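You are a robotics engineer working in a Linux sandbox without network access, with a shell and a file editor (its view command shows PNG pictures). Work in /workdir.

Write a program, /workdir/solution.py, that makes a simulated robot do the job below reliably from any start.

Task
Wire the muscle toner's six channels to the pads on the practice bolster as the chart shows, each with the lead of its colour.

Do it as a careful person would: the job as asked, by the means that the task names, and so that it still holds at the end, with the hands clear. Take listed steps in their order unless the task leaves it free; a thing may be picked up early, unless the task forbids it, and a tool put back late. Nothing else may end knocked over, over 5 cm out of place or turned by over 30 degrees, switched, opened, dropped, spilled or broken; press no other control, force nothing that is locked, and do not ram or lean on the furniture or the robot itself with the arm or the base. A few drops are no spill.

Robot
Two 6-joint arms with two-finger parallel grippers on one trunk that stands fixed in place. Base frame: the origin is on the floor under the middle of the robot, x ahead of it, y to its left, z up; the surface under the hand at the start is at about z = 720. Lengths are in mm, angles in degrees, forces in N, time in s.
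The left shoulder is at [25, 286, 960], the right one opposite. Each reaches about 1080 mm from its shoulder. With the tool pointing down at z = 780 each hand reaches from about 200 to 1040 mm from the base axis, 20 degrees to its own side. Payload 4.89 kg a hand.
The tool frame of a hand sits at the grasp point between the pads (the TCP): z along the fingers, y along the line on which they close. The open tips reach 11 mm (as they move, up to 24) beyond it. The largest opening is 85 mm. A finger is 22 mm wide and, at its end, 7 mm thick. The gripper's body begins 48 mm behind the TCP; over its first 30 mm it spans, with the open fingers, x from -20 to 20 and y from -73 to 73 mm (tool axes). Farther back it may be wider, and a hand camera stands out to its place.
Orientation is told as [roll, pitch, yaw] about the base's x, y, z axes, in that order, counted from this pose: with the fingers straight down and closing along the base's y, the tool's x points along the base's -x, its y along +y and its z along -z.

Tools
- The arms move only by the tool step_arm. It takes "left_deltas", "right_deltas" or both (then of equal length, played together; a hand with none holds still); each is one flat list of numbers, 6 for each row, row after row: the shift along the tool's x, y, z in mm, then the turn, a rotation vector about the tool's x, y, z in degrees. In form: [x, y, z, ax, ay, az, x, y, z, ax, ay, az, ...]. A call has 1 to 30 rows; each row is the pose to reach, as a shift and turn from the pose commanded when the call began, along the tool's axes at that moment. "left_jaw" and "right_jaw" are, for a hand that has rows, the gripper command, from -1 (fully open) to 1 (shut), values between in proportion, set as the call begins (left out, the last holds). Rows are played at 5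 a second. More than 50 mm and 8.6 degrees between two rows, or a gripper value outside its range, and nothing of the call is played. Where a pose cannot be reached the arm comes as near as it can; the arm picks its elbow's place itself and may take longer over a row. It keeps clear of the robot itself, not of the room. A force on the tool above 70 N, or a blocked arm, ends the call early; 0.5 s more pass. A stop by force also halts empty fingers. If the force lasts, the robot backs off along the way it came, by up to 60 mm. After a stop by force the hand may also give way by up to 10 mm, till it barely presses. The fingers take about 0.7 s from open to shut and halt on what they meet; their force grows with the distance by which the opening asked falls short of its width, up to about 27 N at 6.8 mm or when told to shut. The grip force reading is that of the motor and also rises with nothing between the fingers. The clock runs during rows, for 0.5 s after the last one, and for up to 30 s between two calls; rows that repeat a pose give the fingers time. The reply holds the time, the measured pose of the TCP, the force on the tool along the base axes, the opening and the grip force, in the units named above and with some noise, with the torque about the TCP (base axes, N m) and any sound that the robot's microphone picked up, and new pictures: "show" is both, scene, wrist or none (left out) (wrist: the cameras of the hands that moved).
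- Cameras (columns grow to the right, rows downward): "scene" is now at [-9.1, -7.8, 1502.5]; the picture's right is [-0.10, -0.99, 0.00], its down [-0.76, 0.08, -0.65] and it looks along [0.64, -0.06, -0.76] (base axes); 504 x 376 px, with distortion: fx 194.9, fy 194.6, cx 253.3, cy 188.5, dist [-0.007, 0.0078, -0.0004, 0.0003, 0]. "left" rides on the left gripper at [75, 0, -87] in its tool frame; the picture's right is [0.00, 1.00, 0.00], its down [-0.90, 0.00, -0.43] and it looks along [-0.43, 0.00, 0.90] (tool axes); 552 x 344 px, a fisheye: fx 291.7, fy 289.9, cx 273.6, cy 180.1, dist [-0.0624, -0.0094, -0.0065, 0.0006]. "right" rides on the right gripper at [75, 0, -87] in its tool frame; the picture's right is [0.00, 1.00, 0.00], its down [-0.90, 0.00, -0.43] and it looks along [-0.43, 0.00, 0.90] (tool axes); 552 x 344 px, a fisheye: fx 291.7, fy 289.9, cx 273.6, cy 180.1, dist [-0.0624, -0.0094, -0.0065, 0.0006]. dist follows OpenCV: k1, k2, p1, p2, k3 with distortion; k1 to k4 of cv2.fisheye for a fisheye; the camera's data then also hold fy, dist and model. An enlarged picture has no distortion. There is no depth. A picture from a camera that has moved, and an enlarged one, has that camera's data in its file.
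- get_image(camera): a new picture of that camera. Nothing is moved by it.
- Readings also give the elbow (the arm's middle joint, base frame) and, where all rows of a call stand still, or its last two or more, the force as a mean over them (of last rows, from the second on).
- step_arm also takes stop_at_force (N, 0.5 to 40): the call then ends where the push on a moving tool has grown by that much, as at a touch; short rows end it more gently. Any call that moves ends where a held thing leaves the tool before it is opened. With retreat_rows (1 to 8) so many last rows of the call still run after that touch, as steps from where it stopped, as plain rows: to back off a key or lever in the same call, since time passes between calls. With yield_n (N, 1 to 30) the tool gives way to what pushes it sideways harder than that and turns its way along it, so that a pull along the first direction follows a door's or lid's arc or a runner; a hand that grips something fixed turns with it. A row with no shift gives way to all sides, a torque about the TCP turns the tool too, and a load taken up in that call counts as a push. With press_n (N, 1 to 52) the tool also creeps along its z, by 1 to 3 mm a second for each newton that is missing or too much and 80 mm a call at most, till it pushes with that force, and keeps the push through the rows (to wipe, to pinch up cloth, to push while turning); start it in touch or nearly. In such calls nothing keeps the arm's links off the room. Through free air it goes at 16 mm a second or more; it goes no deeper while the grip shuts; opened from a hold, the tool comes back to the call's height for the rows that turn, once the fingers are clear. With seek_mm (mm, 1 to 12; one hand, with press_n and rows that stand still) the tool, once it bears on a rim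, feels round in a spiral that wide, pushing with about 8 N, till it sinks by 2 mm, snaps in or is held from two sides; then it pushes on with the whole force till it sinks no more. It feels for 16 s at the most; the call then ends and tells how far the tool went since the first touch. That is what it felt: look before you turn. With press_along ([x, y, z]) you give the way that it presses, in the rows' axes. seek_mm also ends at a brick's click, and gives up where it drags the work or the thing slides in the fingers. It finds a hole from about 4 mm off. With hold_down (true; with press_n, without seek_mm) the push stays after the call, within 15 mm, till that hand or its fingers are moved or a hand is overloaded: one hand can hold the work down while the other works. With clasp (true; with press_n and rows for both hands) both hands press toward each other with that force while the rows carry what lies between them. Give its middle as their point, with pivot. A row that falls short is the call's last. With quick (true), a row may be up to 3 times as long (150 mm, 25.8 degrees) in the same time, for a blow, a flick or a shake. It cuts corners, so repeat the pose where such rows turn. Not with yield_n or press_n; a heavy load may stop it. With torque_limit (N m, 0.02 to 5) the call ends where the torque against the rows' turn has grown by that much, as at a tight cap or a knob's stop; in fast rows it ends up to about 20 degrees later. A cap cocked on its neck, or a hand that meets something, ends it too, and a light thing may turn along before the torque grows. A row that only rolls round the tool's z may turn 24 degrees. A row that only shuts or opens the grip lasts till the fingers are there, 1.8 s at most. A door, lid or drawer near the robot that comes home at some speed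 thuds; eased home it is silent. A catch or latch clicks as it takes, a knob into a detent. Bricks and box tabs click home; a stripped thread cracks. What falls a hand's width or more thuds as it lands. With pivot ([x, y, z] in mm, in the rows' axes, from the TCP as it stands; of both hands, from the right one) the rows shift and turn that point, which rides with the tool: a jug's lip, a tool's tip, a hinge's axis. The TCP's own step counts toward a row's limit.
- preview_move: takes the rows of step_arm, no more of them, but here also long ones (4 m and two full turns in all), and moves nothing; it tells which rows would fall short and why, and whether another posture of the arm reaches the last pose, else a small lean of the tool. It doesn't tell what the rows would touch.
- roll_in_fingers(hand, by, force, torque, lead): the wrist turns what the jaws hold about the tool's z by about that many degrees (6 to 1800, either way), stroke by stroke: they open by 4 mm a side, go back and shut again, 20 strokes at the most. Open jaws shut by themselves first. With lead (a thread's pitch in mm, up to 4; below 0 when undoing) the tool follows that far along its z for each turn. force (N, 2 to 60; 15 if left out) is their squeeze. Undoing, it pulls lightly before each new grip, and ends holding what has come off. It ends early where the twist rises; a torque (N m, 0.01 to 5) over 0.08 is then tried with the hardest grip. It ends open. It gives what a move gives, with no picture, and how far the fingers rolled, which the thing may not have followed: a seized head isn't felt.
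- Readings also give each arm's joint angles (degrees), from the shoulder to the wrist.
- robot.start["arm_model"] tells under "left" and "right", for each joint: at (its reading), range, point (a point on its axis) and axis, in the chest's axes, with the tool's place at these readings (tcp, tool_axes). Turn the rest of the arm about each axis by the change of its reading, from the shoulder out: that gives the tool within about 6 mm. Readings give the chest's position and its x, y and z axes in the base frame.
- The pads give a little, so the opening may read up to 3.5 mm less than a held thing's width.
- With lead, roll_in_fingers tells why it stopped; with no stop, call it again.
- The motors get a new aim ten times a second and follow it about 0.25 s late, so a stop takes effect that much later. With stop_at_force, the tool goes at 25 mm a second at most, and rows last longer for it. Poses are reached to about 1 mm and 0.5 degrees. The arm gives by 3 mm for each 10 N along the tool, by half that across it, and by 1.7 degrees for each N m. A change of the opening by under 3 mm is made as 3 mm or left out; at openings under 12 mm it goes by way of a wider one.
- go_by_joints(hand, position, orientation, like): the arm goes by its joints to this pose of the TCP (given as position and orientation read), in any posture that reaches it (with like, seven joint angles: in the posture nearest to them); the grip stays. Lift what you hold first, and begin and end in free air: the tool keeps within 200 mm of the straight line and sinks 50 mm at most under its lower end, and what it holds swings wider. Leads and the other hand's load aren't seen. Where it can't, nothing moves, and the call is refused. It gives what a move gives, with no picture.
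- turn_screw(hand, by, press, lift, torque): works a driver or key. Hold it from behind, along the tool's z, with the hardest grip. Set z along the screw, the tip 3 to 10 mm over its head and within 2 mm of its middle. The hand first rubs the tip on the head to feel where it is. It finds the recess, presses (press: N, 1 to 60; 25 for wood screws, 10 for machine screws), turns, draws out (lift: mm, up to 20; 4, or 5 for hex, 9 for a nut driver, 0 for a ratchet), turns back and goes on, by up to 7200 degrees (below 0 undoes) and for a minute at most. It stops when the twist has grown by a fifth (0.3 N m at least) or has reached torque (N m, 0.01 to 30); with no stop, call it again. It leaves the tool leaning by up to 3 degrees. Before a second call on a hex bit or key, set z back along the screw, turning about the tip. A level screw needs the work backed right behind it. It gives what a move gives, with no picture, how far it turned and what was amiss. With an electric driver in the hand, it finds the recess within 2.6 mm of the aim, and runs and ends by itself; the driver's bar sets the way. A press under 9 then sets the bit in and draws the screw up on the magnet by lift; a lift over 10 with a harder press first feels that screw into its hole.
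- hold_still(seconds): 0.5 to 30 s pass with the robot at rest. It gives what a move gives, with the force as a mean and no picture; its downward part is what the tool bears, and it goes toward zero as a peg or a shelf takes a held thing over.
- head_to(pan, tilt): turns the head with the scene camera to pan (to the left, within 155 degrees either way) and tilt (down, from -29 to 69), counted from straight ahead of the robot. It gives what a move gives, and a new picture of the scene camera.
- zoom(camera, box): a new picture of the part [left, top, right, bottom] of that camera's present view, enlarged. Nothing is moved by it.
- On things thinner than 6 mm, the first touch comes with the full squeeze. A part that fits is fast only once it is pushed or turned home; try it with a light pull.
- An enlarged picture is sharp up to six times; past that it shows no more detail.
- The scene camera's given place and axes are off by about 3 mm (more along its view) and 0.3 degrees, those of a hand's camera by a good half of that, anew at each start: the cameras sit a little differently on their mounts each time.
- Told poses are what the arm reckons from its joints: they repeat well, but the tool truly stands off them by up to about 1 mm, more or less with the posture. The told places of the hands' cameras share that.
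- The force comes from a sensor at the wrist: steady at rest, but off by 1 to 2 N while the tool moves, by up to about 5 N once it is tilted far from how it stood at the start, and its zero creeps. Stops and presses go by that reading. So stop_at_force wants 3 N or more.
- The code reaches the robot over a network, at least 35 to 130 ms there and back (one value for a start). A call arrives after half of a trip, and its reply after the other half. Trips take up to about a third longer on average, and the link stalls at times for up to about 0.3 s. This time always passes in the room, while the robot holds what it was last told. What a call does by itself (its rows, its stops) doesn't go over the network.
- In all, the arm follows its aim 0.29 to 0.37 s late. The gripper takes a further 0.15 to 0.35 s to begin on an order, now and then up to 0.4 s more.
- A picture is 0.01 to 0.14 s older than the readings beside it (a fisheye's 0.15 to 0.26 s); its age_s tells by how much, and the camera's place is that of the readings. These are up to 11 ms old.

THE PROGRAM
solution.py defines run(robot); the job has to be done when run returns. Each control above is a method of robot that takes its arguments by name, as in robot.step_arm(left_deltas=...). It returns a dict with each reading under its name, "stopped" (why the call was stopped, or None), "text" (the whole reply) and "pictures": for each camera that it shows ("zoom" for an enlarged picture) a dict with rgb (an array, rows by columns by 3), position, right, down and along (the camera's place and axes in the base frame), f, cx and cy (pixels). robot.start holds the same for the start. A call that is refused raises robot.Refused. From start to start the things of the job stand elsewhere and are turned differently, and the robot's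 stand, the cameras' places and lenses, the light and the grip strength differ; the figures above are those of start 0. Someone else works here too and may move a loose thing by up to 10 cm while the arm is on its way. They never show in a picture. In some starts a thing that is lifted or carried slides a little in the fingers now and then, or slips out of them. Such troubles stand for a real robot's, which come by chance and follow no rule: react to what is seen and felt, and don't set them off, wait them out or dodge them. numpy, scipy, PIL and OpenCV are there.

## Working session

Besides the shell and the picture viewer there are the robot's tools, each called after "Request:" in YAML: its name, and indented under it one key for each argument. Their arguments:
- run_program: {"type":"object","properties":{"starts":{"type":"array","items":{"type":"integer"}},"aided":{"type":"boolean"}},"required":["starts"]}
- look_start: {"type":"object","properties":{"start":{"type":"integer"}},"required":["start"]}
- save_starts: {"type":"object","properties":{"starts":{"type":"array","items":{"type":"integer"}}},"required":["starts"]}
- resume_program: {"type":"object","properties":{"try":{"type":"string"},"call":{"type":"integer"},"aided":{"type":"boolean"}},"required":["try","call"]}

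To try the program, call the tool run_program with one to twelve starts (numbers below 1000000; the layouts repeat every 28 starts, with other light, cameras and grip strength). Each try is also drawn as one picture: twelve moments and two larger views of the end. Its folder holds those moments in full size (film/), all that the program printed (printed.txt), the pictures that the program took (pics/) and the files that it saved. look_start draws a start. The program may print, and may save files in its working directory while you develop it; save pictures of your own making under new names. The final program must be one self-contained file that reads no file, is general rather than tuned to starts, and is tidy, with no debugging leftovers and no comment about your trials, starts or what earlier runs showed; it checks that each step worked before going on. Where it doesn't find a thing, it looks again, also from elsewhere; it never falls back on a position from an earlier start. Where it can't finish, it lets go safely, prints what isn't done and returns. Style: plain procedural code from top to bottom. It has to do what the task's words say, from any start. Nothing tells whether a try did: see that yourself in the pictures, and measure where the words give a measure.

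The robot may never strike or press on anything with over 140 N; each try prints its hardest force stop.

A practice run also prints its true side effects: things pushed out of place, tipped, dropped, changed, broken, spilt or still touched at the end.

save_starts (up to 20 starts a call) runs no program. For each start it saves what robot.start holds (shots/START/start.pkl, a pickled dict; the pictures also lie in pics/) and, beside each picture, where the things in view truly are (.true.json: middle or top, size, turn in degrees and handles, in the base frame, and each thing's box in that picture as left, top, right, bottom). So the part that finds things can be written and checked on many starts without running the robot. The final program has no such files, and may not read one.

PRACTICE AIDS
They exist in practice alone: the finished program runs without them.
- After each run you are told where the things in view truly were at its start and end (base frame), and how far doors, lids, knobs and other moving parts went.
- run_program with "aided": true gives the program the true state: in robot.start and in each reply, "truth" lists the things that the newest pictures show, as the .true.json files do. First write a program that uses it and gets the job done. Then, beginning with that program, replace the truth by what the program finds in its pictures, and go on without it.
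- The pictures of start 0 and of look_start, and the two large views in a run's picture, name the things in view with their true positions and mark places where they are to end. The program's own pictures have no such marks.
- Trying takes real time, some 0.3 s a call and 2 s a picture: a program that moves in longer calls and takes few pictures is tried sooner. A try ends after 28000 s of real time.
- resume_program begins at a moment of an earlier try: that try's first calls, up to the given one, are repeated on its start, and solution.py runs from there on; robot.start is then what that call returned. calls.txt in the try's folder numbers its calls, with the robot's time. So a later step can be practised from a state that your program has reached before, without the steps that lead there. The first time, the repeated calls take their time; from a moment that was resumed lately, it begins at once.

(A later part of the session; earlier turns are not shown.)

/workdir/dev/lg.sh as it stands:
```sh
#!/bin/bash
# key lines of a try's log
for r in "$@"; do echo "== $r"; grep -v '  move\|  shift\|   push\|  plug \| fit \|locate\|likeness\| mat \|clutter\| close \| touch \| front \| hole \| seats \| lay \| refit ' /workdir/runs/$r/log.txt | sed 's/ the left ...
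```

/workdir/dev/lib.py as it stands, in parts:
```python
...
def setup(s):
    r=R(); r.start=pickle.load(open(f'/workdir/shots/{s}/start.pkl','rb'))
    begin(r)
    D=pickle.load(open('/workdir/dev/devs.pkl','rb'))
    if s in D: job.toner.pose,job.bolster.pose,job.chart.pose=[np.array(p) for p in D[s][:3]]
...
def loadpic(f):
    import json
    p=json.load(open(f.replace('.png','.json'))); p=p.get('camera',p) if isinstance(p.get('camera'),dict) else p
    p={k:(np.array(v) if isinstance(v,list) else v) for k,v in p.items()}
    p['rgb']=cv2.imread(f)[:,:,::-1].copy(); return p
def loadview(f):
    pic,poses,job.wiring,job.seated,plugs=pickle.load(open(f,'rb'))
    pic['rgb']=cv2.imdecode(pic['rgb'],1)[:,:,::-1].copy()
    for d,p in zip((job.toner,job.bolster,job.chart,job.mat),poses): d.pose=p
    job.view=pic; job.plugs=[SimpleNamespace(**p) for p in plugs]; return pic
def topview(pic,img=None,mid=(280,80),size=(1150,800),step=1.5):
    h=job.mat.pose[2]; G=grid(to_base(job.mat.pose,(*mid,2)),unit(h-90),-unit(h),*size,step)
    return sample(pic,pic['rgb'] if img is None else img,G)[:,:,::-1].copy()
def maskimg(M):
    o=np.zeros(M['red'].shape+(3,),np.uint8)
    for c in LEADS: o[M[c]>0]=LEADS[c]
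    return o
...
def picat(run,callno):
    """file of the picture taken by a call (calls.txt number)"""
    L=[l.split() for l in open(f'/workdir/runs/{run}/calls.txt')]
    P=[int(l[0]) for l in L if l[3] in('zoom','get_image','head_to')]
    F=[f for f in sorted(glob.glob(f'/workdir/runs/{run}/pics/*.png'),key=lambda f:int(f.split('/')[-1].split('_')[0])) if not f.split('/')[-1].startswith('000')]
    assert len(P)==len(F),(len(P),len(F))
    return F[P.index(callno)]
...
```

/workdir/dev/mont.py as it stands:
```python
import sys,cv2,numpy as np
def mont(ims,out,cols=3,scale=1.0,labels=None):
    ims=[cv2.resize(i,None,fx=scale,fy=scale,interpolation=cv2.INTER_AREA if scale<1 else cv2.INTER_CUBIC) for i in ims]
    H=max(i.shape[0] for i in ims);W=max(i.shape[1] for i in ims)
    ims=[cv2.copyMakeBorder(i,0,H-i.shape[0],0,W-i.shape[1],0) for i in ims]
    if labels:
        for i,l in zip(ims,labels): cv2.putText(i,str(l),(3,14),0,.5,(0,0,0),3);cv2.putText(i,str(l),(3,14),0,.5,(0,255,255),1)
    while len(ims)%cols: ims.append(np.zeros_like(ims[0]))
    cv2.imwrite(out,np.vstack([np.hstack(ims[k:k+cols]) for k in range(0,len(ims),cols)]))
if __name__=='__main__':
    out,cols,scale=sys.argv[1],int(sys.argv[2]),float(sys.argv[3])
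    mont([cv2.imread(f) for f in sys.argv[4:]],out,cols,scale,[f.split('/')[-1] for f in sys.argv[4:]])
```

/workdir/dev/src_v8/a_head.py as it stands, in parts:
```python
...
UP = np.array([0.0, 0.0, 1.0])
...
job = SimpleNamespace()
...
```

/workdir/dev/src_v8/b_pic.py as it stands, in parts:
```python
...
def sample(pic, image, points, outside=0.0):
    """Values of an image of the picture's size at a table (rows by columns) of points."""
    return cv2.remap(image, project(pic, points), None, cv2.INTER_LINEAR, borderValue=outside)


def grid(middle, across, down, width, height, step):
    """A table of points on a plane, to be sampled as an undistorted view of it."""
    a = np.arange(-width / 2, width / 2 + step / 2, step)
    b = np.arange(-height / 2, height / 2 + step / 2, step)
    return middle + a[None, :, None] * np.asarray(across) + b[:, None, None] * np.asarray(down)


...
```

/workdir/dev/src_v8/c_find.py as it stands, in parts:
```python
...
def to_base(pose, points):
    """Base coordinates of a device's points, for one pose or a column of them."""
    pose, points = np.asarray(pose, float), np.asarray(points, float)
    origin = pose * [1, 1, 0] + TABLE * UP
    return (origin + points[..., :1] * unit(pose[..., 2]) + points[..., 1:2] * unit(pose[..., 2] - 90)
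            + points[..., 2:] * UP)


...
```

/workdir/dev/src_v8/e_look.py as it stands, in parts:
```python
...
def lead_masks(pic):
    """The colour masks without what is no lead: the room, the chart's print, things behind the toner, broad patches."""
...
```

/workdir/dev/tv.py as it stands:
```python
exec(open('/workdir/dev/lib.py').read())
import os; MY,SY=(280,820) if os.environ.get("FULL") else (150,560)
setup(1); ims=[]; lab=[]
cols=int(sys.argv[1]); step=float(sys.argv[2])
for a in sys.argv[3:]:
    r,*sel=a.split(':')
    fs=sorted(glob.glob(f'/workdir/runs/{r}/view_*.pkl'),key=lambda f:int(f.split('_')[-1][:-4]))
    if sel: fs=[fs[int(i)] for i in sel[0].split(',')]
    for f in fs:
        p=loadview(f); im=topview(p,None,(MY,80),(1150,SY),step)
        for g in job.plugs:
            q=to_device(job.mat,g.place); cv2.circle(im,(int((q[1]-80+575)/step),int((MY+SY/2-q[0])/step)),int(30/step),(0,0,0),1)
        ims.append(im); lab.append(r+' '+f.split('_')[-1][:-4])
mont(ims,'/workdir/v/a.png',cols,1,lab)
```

```bash
cd /workdir && dev/lg.sh 066_start71 | grep -v 'GRIP\|HOME\|START' | cut -c1-140; python dev/tv.py 4 2.4 066_start71:0,1,2,3,4,5,6,7,8,9,10,11,12,13,14,15,16,17,18,19,20,21,22,23
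```

```text
== 066_start71
21 PICK left orange along -5.0 raised 0.6 width 12.0
22 PIN green red:3300 blue:1384 green:5652 [395.9, 276.6, 6.0]
25 PIN at [-0.5, -5.0, 0.0]
42 TAIL orange [-74.0, 350.0, 99.0, 201.0, 9.0] 64.46
85 PICK left orange along -5.0 raised 0.2 width 12.0
130 PICK left red along -5.0 raised 0.7 width 12.0
131 PIN purple purple:2872 [427.9, 206.2, 6.0]
135 PIN at None
150 TAIL red [-34.0, 153.0, 141.0, 18.0, 9.0] 134.97
160 TAIL red [-50.0, 155.0, 126.0, 34.0, 8.0] 124.5
195 PICK left red along 1.0 raised 4.1 width 12.4
241 PICK left purple along -5.0 raised 0.4 width 12.0
242 PIN red None
245 TROUBLE work_on the left hand was held up on its way
268 PICK left purple along -5.0 raised 0.3 width 12.4
269 PIN red None
272 TROUBLE work_on the left hand was held up on its way
295 PICK left purple along 0.0 raised 0.3 width 3.2
296 DRAWOUT purple end 121.46 tether 327.81 hold [-52.5, 199.4, 6.0] spot [-79.0, 230.7, 0.0]
317 PICK left purple along -5.0 raised 0.5 width 12.0
318 PIN red None
321 TROUBLE work_on the left hand was held up on its way
344 PICK left purple along -5.0 raised 0.4 width 12.0
345 PIN red None
348 TROUBLE work_on the left hand was held up on its way
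371 PICK left purple along 0.0 raised 0.5 width 3.2
372 DRAWOUT purple end 73.12 tether 400.32 hold [-82.7, 236.9, 6.0] spot [-79.0, 230.7, 0.0]
386 SEARCH purple
388 SEARCH purple [559.9, -22.4, -100.0, 7.5] [543.9, -21.4, 76.0, 6.6]
397 PICK left purple along 0.0 raised 0.6 width 3.7
398 DRAWOUT purple end 129.99 tether 315.01 hold [-128.1, 176.0, 6.0] spot [-79.0, 230.7, 0.0]
419 PICK left purple along -5.0 raised 0.4 width 12.4
420 PIN red None
423 TROUBLE work_on the left hand was held up on its way
446 PICK left purple along 0.0 raised 0.2 width 3.2
447 DRAWOUT purple end 68.15 tether 407.77 hold [-111.4, 232.0, 6.0] spot [-79.0, 230.7, 0.0]
468 PICK left purple along -5.0 raised 5.2 width 11.5
469 PIN red None
472 TROUBLE work_on the purple lead has slipped out of the fingers
491 PICK left purple along -5.0 raised 0.5 width 12.0
492 PIN red None
495 TROUBLE work_on the left hand was held up on its way
518 PICK left purple along 0.0 raised 0.5 width 3.2
519 DRAWOUT purple end 90.04 tether 374.93 hold [-153.1, 210.3, 6.0] spot [-79.0, 230.7, 0.0]
540 PICK left yellow along -5.0 raised 0.6 width 12.4
541 PIN red None
553 TAIL yellow [-79.0, 242.0, 95.0, 106.0, 8.0] 65.17
594 PICK left yellow along -2.0 raised 0.3 width 12.4
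638 PICK left blue along -5.0 raised 0.3 width 12.4
639 PIN green green:2512 [396.7, 280.2, 6.0]
642 PIN at [1.0, -2.0, 0.0]
659 TAIL blue [-46.0, 192.0, 129.0, 46.0, 9.0] 280.33
698 PICK left blue along -5.0 raised 12.8 width 12.4
724 TROUBLE work_on the blue lead has slipped out of the fingers
761 TAIL blue [-68.0, 200.0, 107.0, 67.0, 9.0] 171.05
818 TAIL blue [-53.0, 205.0, 122.0, 61.0, 8.0] 270.63
869 PICK left blue along 1.0 raised 4.1 width 12.4
924 PICK left green along -5.0 raised 0.2 width 12.0
925 PIN red None
938 TAIL green [-81.0, 246.0, 91.0, 110.0, 9.0] 15.87
982 PICK left green along -5.0 raised 0.2 width 12.0
```

View /workdir/v/a.png

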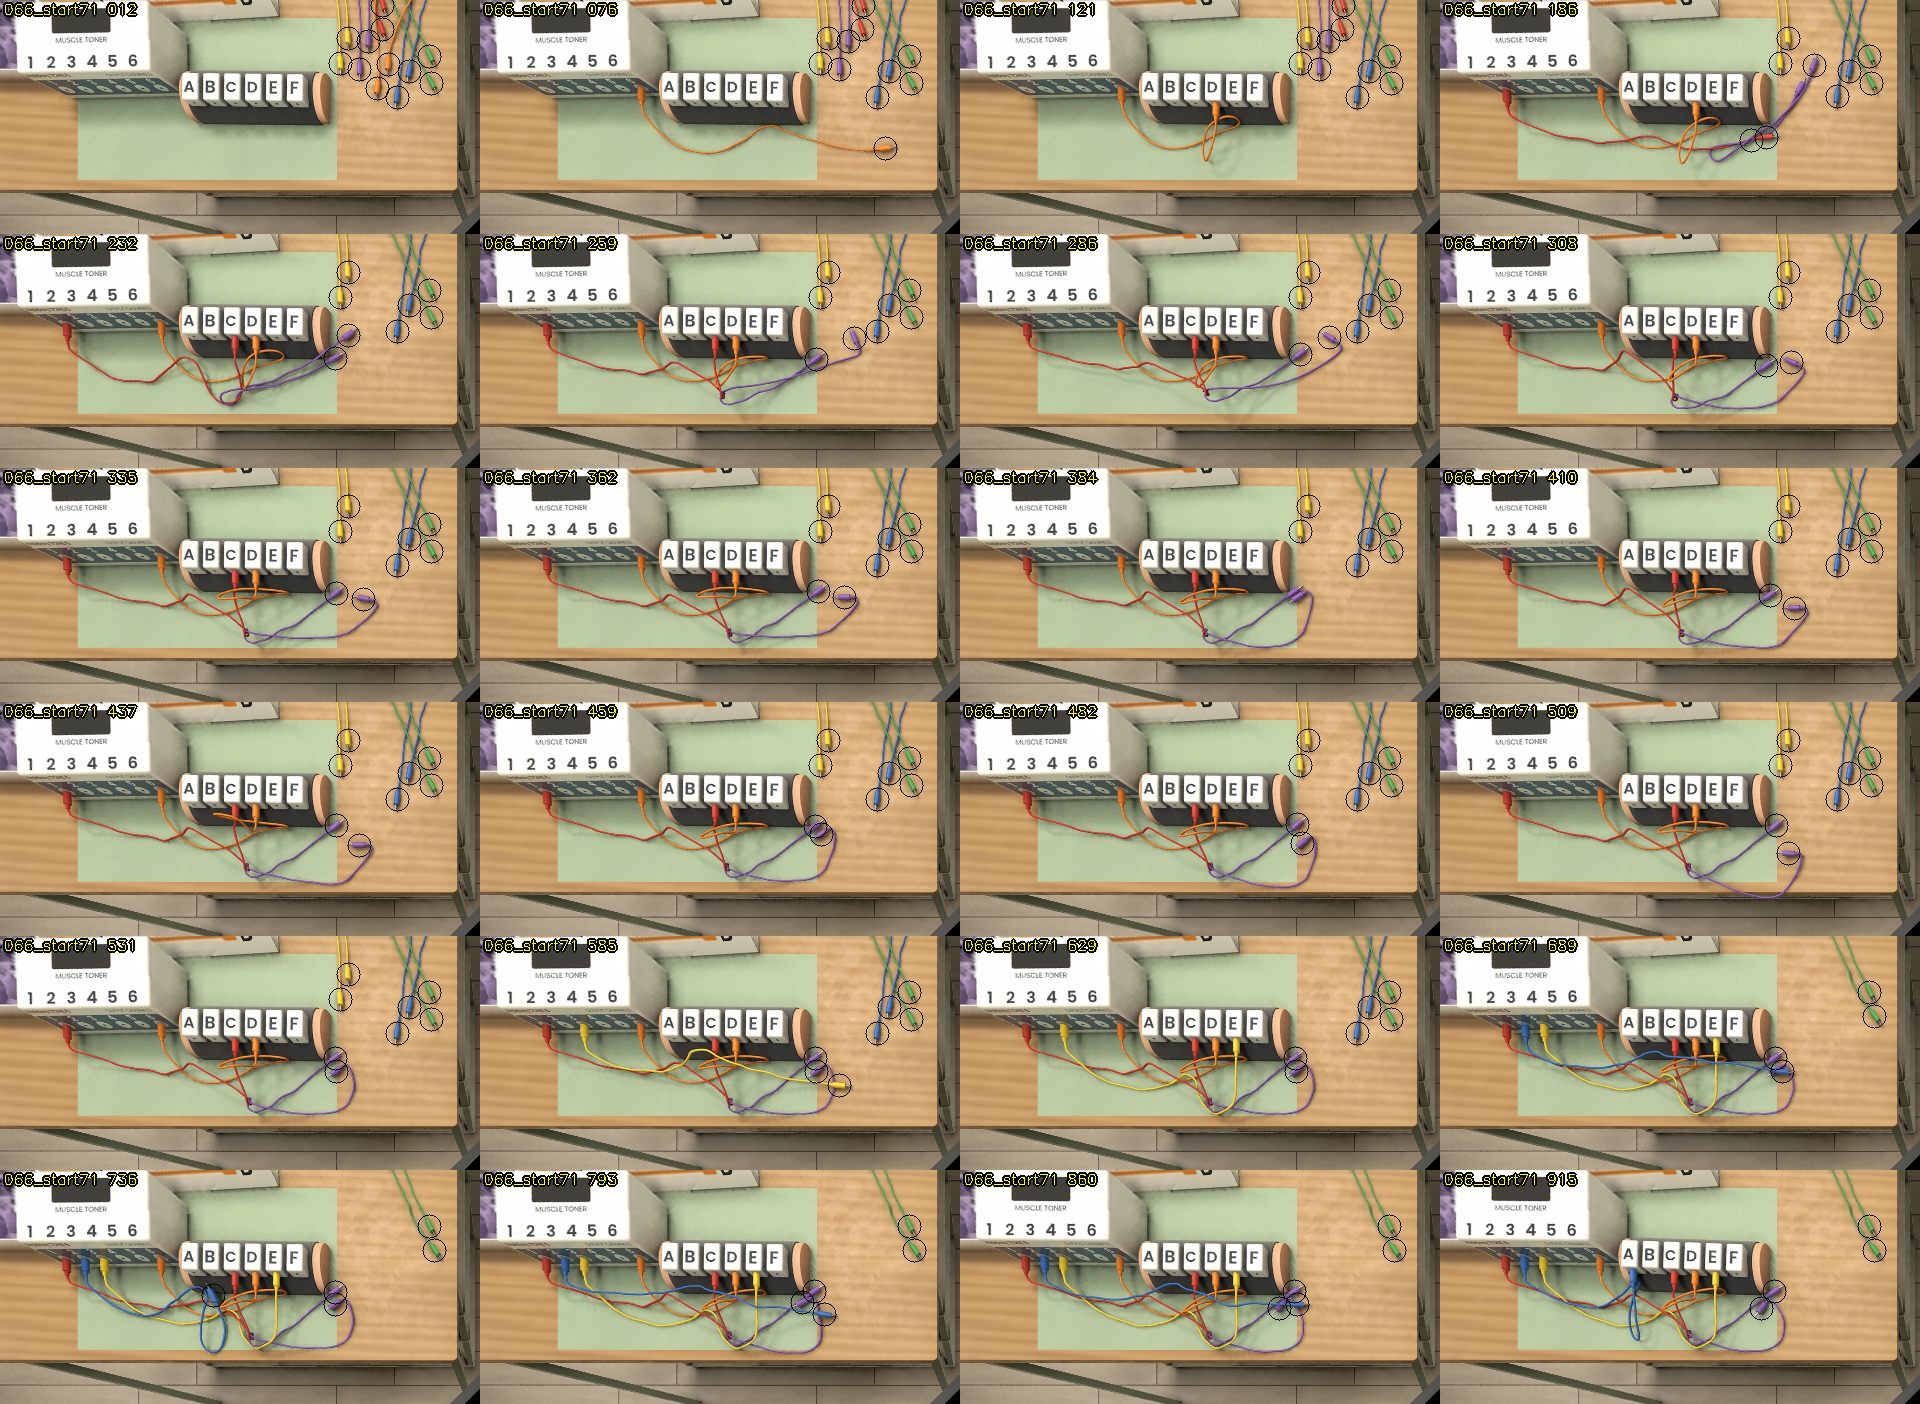

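```bash
cd /workdir && grep '#186 \|#12 \|#121 ' runs/066_start71/log.txt | grep ' plug '; sed -n '/#241 /,/#252 /p' runs/066_start71/log.txt | cut -c1-230; cat > dev/x.py <<'E'
exec(open('/workdir/dev/lib.py').read())
setup(1); run='066_start71'
p=loadview(f'runs/{run}/view_121.pkl'); job.masks=lead_masks(p)
ims=[topview(p,None,(420,400),(330,500),0.8)]
f=picat(run,135); pic=loadpic(f); M=lead_masks(pic)
aim=to_base(job.bolster.pose,(427.9,206.2,6))
G=grid(aim-3*UP,(1,0,0),(0,1,0),310,310,0.5)
ims+= [pic['rgb'][:,:,::-1].copy(), sample(pic,pic['rgb'],G)[:,:,::-1].copy(), sample(pic,maskimg(M),G)[:,:,::-1].copy()]
for v in ('186','232','259','335'):
    p=loadview(f'runs/{run}/view_{v}.pkl'); ims.append(topview(p,None,(90,190),(330,240),0.55))
mont(ims,'v/a.png',4,0.8,['']*8)
E
python dev/x.py
```

```text
6#12   plug red [209.0, 283.0] 152.0 score 0.86 clutter 0.21 pieces 4.0 take [1.0, 1.0] cost 16.0 6.32
6#12   plug red [269.0, 284.0] 148.0 score 0.84 clutter 0.13 pieces 4.0 take [0.0, 1.0] cost 16.0 7.78
6#12   plug blue [110.0, 348.0] 124.0 score 0.86 clutter 0.0 pieces 5.0 take [1.0, 1.0] cost 22.15 -0.87
6#12   plug blue [49.0, 320.0] 128.0 score 0.85 clutter 0.0 pieces 5.0 take [1.0, 1.0] cost 22.15 -1.45
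6#12   plug yellow [128.0, 185.0] 140.0 score 0.84 clutter 0.0 pieces 1.0 take [1.0, 1.0] cost 15.0 -0.58
6#12   plug yellow [188.0, 202.0] 140.0 score 0.84 clutter 0.0 pieces 1.0 take [1.0, 1.0] cost 15.0 0.08
6#12   plug green [147.0, 398.0] 160.0 score 0.9 clutter 0.0 pieces 6.0 take [1.0, 1.0] cost 26.67 -0.67
6#12   plug green [82.0, 403.0] 164.0 score 0.89 clutter 0.0 pieces 6.0 take [1.0, 1.0] cost 26.67 -1.28
6#12   plug purple [181.0, 250.0] 132.0 score 0.88 clutter 0.0 pieces 3.0 take [1.0, 1.0] cost 35.0 -0.17
6#12   plug purple [115.0, 230.0] 136.0 score 0.86 clutter 0.0 pieces 3.0 take [1.0, 1.0] cost 35.0 -0.78
6#12   plug orange [69.0, 273.0] 128.0 score 0.87 clutter 0.0 pieces 1.0 take [1.0, 1.0] cost 5.0 -1.29
6#12   plug orange [126.0, 298.0] 132.0 score 0.85 clutter 0.0 pieces 1.0 take [1.0, 1.0] cost 5.0 -0.65
249#121   plug red [210.0, 283.0] 152.0 score 0.86 clutter 0.0 pieces 2.0 take [1.0, 1.0] cost 4.0 0.13
249#121   plug red [268.0, 285.0] 148.0 score 0.84 clutter 0.03 pieces 2.0 take [0.0, 1.0] cost 4.0 4.67
249#121   plug blue [49.0, 320.0] 128.0 score 0.85 clutter 0.0 pieces 4.0 take [1.0, 1.0] cost 11.15 -1.45
249#121   plug blue [110.0, 348.0] 124.0 score 0.85 clutter 0.0 pieces 4.0 take [1.0, 1.0] cost 11.15 -0.84
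249#121   plug yellow [128.0, 185.0] 140.0 score 0.85 clutter 0.0 pieces 1.0 take [1.0, 1.0] cost 15.0 -0.61
249#121   plug yellow [188.0, 202.0] 140.0 score 0.84 clutter 0.0 pieces 1.0 take [1.0, 1.0] cost 15.0 0.04
249#121   plug green [147.0, 398.0] 160.0 score 0.9 clutter 0.0 pieces 2.0 take [1.0, 1.0] cost 13.67 -0.65
249#121   plug green [82.0, 403.0] 164.0 score 0.89 clutter 0.0 pieces 2.0 take [1.0, 1.0] cost 13.67 -1.28
249#121   plug purple [181.0, 250.0] 132.0 score 0.87 clutter 0.0 pieces 3.0 take [1.0, 1.0] cost 35.0 -0.16
249#121   plug purple [115.0, 230.0] 136.0 score 0.86 clutter 0.0 pieces 3.0 take [1.0, 1.0] cost 35.0 -0.82
458#186   plug red [-50.0, 153.0] -128.0 score 0.88 clutter 0.11 pieces 3.0 take [1.0, 1.0] cost -65.0 3.69
458#186   plug blue [110.0, 348.0] 124.0 score 0.86 clutter 0.0 pieces 4.0 take [1.0, 1.0] cost 11.15 -0.85
458#186   plug blue [50.0, 320.0] 128.0 score 0.85 clutter 0.0 pieces 4.0 take [1.0, 1.0] cost 11.15 -1.42
458#186   plug yellow [188.0, 202.0] 140.0 score 0.86 clutter 0.0 pieces 1.0 take [1.0, 1.0] cost 15.0 0.01
458#186   plug yellow [128.0, 185.0] 140.0 score 0.85 clutter 0.0 pieces 1.0 take [1.0, 1.0] cost 15.0 -0.56
458#186   plug green [147.0, 398.0] 160.0 score 0.91 clutter 0.0 pieces 2.0 take [1.0, 1.0] cost 13.67 -0.68
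458#186   plug green [82.0, 403.0] 164.0 score 0.9 clutter 0.0 pieces 2.0 take [1.0, 1.0] cost 13.67 -1.31
458#186   plug purple [124.0, 264.0] -64.0 score 0.89 clutter 0.02 pieces 1.0 take [1.0, 1.0] cost -47.0 -0.13
458#186   plug purple [-58.0, 115.0] -112.0 score 0.55 clutter 0.01 pieces 1.0 take [1.0, 1.0] cost -47.0 -1.01
560#241   shift left [0.0, 0.0, 0.0] at [573.3, -81.6, 746.3] F [0.7, 0.2, -0.1] w 12.0 
560#241 PICK left purple along -5.0 raised 0.4 width 12.0 offset [-4.7, -0.0, 19.9]
562#242   move left [573.0, -82.0, 776.0] off [-0.6, -0.1, -0.4] [0.0, -0.0, -88.0] F [0.7, 0.5, -1.0] w 12.0 j7 -54.5 
562#242 PIN red None
566#243   move left [573.0, -82.0, 860.0] off [0.1, 0.0, -0.5] [0.0, -0.0, -88.0] F [0.7, 0.1, -1.0] w 12.0 j7 -54.5 
579#244   move left [573.0, -82.0, 1190.0] off [1.2, -0.7, -21.5] [-0.0, 0.0, -88.0] F [1.3, 1.6, -2.9] w 12.0 j7 -54.2 stopped in row 10 (left hand): the force on the tool changed by as much as was asked; the commanded pose now l
581#245   shift left [-0.1, 0.0, -20.0] at [573.1, -82.3, 1149.2] F [0.5, 0.4, -0.2] w 12.0 
581#245 TROUBLE work_on the left hand was held up on its way
597#247   move left [547.0, -112.0, 785.0] off [0.1, -0.3, -0.7] [-0.0, 0.0, 46.0] F [0.6, 0.1, -0.1] w 12.0 j7 82.9 
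598#248   move left [547.0, -112.0, 762.0] off [-0.3, 0.4, -0.3] [0.0, -0.0, 47.0] F [0.2, 0.6, 0.1] w 12.0 j7 83.5 
599#249   shift left [-0.0, -0.0, -20.0] at [547.2, -111.9, 746.3] F [0.5, 0.1, 0.6] w 12.0 stopped in row 4 (left hand): the force on the tool changed by as much as was asked; the commanded pose now li
602#250   shift left [0.0, 0.0, 0.0] at [547.2, -111.8, 746.3] F [0.4, 0.2, 0.0] w 23.9 
603#251   shift left [0.0, -0.4, 85.0] at [547.2, -111.7, 831.0] F [0.8, 0.0, -1.0] w 23.9 
604#252   shift left [-0.1, -0.4, 100.0] at [546.8, -112.6, 931.4] F [0.9, 0.5, -0.5] w 23.9 
```

View /workdir/v/a.png

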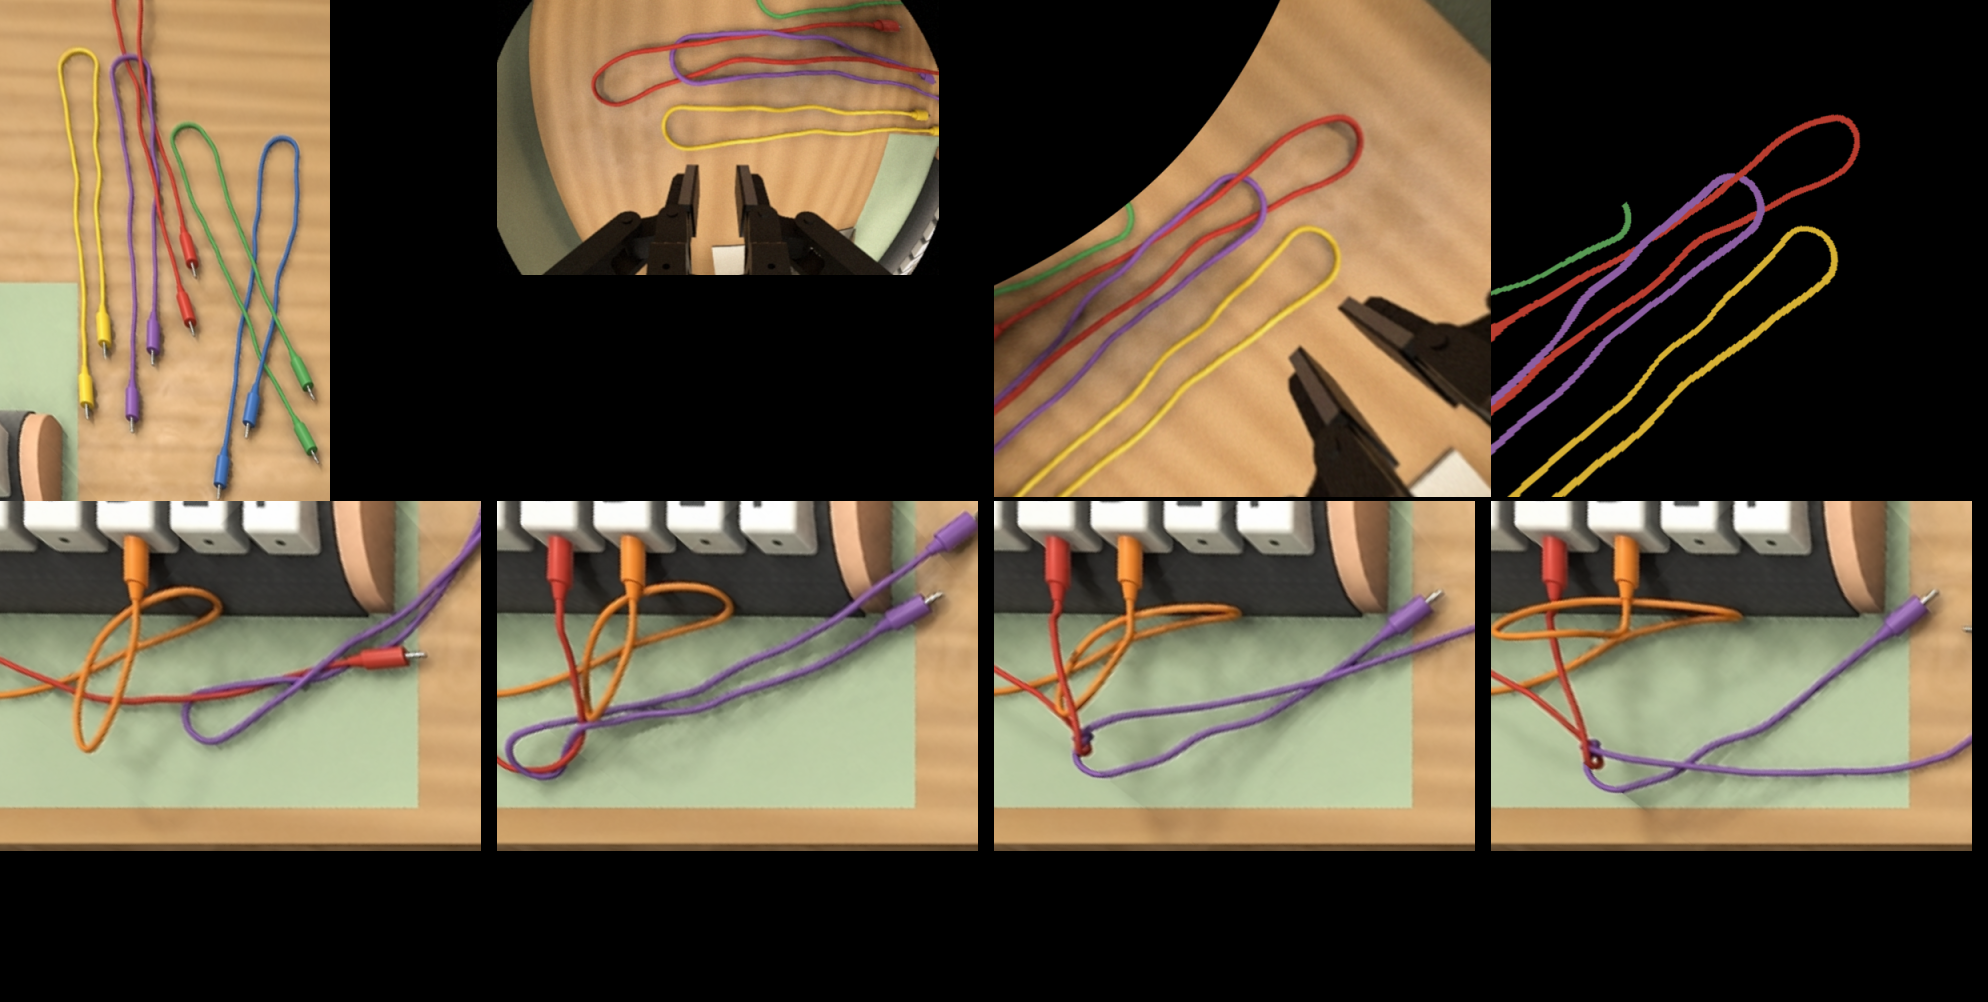

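```bash
cd /workdir && dev/lg.sh 066_start72 | awk '$1>520' | cut -c1-260;  dev/lg.sh 066_start74 | grep -B4 -A6 TROUBLE | cut -c1-200; ls runs/066_start72/view*; ls runs/066_start74/view*
```

```text
== 066_start72
535 PICK left blue along -5.0 raised -0.3 width 12.0
543 GRIP pin 6.7 tilt 5.43
554 START blue bolster depth 9.14 u 0.11 z -0.03 snap 0.0
559 HOME bolster -115.0 1.0 w 12.0 3,-1,1/9.1 7,-1,1/9.2 15,0,3/9.3 22,2,4/10.1 19,0,0/12.8 20,1,0/14.9
581 PICK left green along -5.0 raised -0.6 width 12.0
582 PIN red None
595 TAIL green [-66.0, 277.0, 96.0, 130.0, 9.0] 185.97
600 GRIP pin 8.5 tilt 0.0
610 START green toner depth 7.52 u -0.01 z -0.08 snap 0.0
615 HOME toner 21.5 1.0 w 12.0 1,-2,-0/7.5 8,2,0/7.6 14,2,1/8.0 19,3,2/8.8 18,1,1/11.3 21,1,1/13.2
636 PICK left green along -5.0 raised -0.4 width 12.0
644 GRIP pin 4.5 tilt 11.71
656 START green bolster depth 7.06 u -0.54 z 0.26 snap 0.0
660 HOME bolster -69.0 0.0 w 12.0 2,-0,0/7.1 11,1,1/7.1 16,1,2/7.1 24,2,3/7.2 30,1,2/7.4
674 HOME bolster -69.0 0.0 w 8.1 -3,-0,-0/6.9 6,0,2/6.9 12,-0,1/7.1 17,-1,1/7.5 22,-0,1/8.4 27,-0,1/9.9 27,-0,1/11.3 31,0,2/13.5 30,-0,3/16.7
677 HOME bolster -69.0 0.0 w 9.6 6,-1,-1/16.6
678 TAP 0.0 [-1.6, 3.0, -0.3] 
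679 HOME bolster -69.0 0.0 w 9.3 3,-1,0/18.5 8,-2,1/18.6
681 TAP 0.0 [-0.6, 0.6, 0.1] 
682 HOME bolster -69.0 0.0 w 9.6 1,-1,0/19.7 6,-1,1/20.9
683 TAP 0.0 [3.5, 1.5, -0.7] 
686 AGAIN green bolster
694 GRIP pin 13.9 tilt -12.0
705 START green bolster depth 2.88 u 1.44 z 0.74 snap 0.0
708 START green bolster depth 10.49 u 7.3 z 5.77 snap 0.0
711 START green bolster depth 9.63 u -0.27 z 2.62 snap 0.0
714 HOME bolster -69.0 0.0 w 12.0 2,-0,0/9.6 6,-0,1/9.9 9,1,4/12.2 10,0,7/14.5
724 HOME bolster -69.0 0.0 w 4.5 0,-0,0/10.0 1,-1,-1/12.5 1,0,-1/14.7 1,0,-0/17.4 1,0,0/19.7 1,-0,-0/21.9 0,0,-0/24.9
727 TROUBLE work_on the green lead has slipped out of the fingers
742 TROUBLE work_on the green plug is not where it was
777 TAIL green [-78.0, 228.0, 83.0, 95.0, 9.0] 0.0
782 GRIP pin 8.3 tilt 0.0
793 START green toner depth 8.87 u 0.31 z -1.03 snap 0.0
798 HOME toner 21.5 1.0 w 12.0 -2,1,-1/8.9 8,3,2/8.9 12,1,0/9.1 19,3,3/10.2 18,0,1/12.5 19,2,1/14.9
820 PICK left green along -5.0 raised -0.2 width 12.3
828 GRIP pin 8.5 tilt 0.0
839 START green bolster depth 8.17 u -0.41 z -0.11 snap 0.0
845 HOME bolster -69.0 0.0 w 12.0 1,-1,-0/8.2 6,0,1/8.2 16,2,2/8.3 22,1,4/8.5 24,0,2/10.0 25,-2,-0/11.6 26,1,0/13.7
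858 HOME bolster -69.0 0.0 w 8.1 -2,1,0/9.4 4,0,1/9.5 13,1,2/9.5 19,1,2/9.7 26,1,1/10.1 28,0,2/11.9 29,-0,1/13.8 27,-2,2/17.2
861 HOME bolster -69.0 0.0 w 9.3 8,-1,-2/17.1
863 TAP 0.0 [-3.6, 1.9, 1.2] stopped in row 6 (right hand): the force on the tool passed its limit at 70 N (the readings are from after the
864 HOME bolster -69.0 0.0 w 9.6 3,1,2/20.1 11,2,3/20.3
866 TAP 0.0 [2.5, 0.4, -0.7] 
870 HOME bolster -69.0 0.0 w 9.9 -2,-2,-0/23.3 1,-2,-0/24.4 3,-3,-0/25.9 3,-3,0/28.4 10,-0,1/28.6
872 TAP 0.0 [1.9, 0.4, -1.4] 
875 AGAIN green bolster
883 GRIP pin 12.3 tilt -10.57
894 START green bolster depth -3.1 u -2.55 z -1.14 snap 0.0
897 START green bolster depth 4.57 u 0.33 z 2.53 snap 0.0
903 HOME bolster -69.0 0.0 w 12.0 2,-0,-0/4.6 8,-0,1/4.5 16,2,3/4.6 21,1,2/4.7 22,-1,1/6.7 27,2,1/7.7 29,1,-1/9.0
914 HOME bolster -69.0 1.0 w 7.2 0,-0,0/4.6 7,-0,1/4.8 7,0,0/7.0 16,1,1/7.1 21,1,2/7.6 19,1,0/10.9
633 START green bolster depth 0.4 u -0.75 z 1.61 snap 0.0
636 START green bolster depth -0.37 u -0.57 z 1.28 snap 0.0
637 AGAIN green bolster
645 GRIP pin 1.1 tilt 21.43
651 TROUBLE work_on the left hand was held up on its way
679 PICK left green along -5.0 raised 0.2 width 11.9
687 GRIP pin 9.1 tilt 0.0
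697 START green bolster depth 8.01 u 1.0 z -0.86 snap 0.0
701 HOME bolster -69.0 1.0 w 11.9 2,0,-0/8.0 11,1,2/8.0 15,1,2/8.7 19,0,4/9.7 15,1,1/13.5
runs/066_start72/view_027.pkl
runs/066_start72/view_098.pkl
runs/066_start72/view_142.pkl
runs/066_start72/view_198.pkl
runs/066_start72/view_241.pkl
runs/066_start72/view_313.pkl
runs/066_start72/view_358.pkl
runs/066_start72/view_412.pkl
runs/066_start72/view_467.pkl
runs/066_start72/view_526.pkl
runs/066_start72/view_572.pkl
runs/066_start72/view_627.pkl
runs/066_start72/view_739.pkl
runs/066_start72/view_752.pkl
runs/066_start72/view_811.pkl
runs/066_start72/view_926.pkl
runs/066_start74/view_012.pkl
runs/066_start74/view_072.pkl
runs/066_start74/view_117.pkl
runs/066_start74/view_176.pkl
runs/066_start74/view_219.pkl
runs/066_start74/view_276.pkl
runs/066_start74/view_319.pkl
runs/066_start74/view_371.pkl
runs/066_start74/view_409.pkl
runs/066_start74/view_481.pkl
runs/066_start74/view_541.pkl
runs/066_start74/view_599.pkl
runs/066_start74/view_670.pkl
runs/066_start74/view_713.pkl
```

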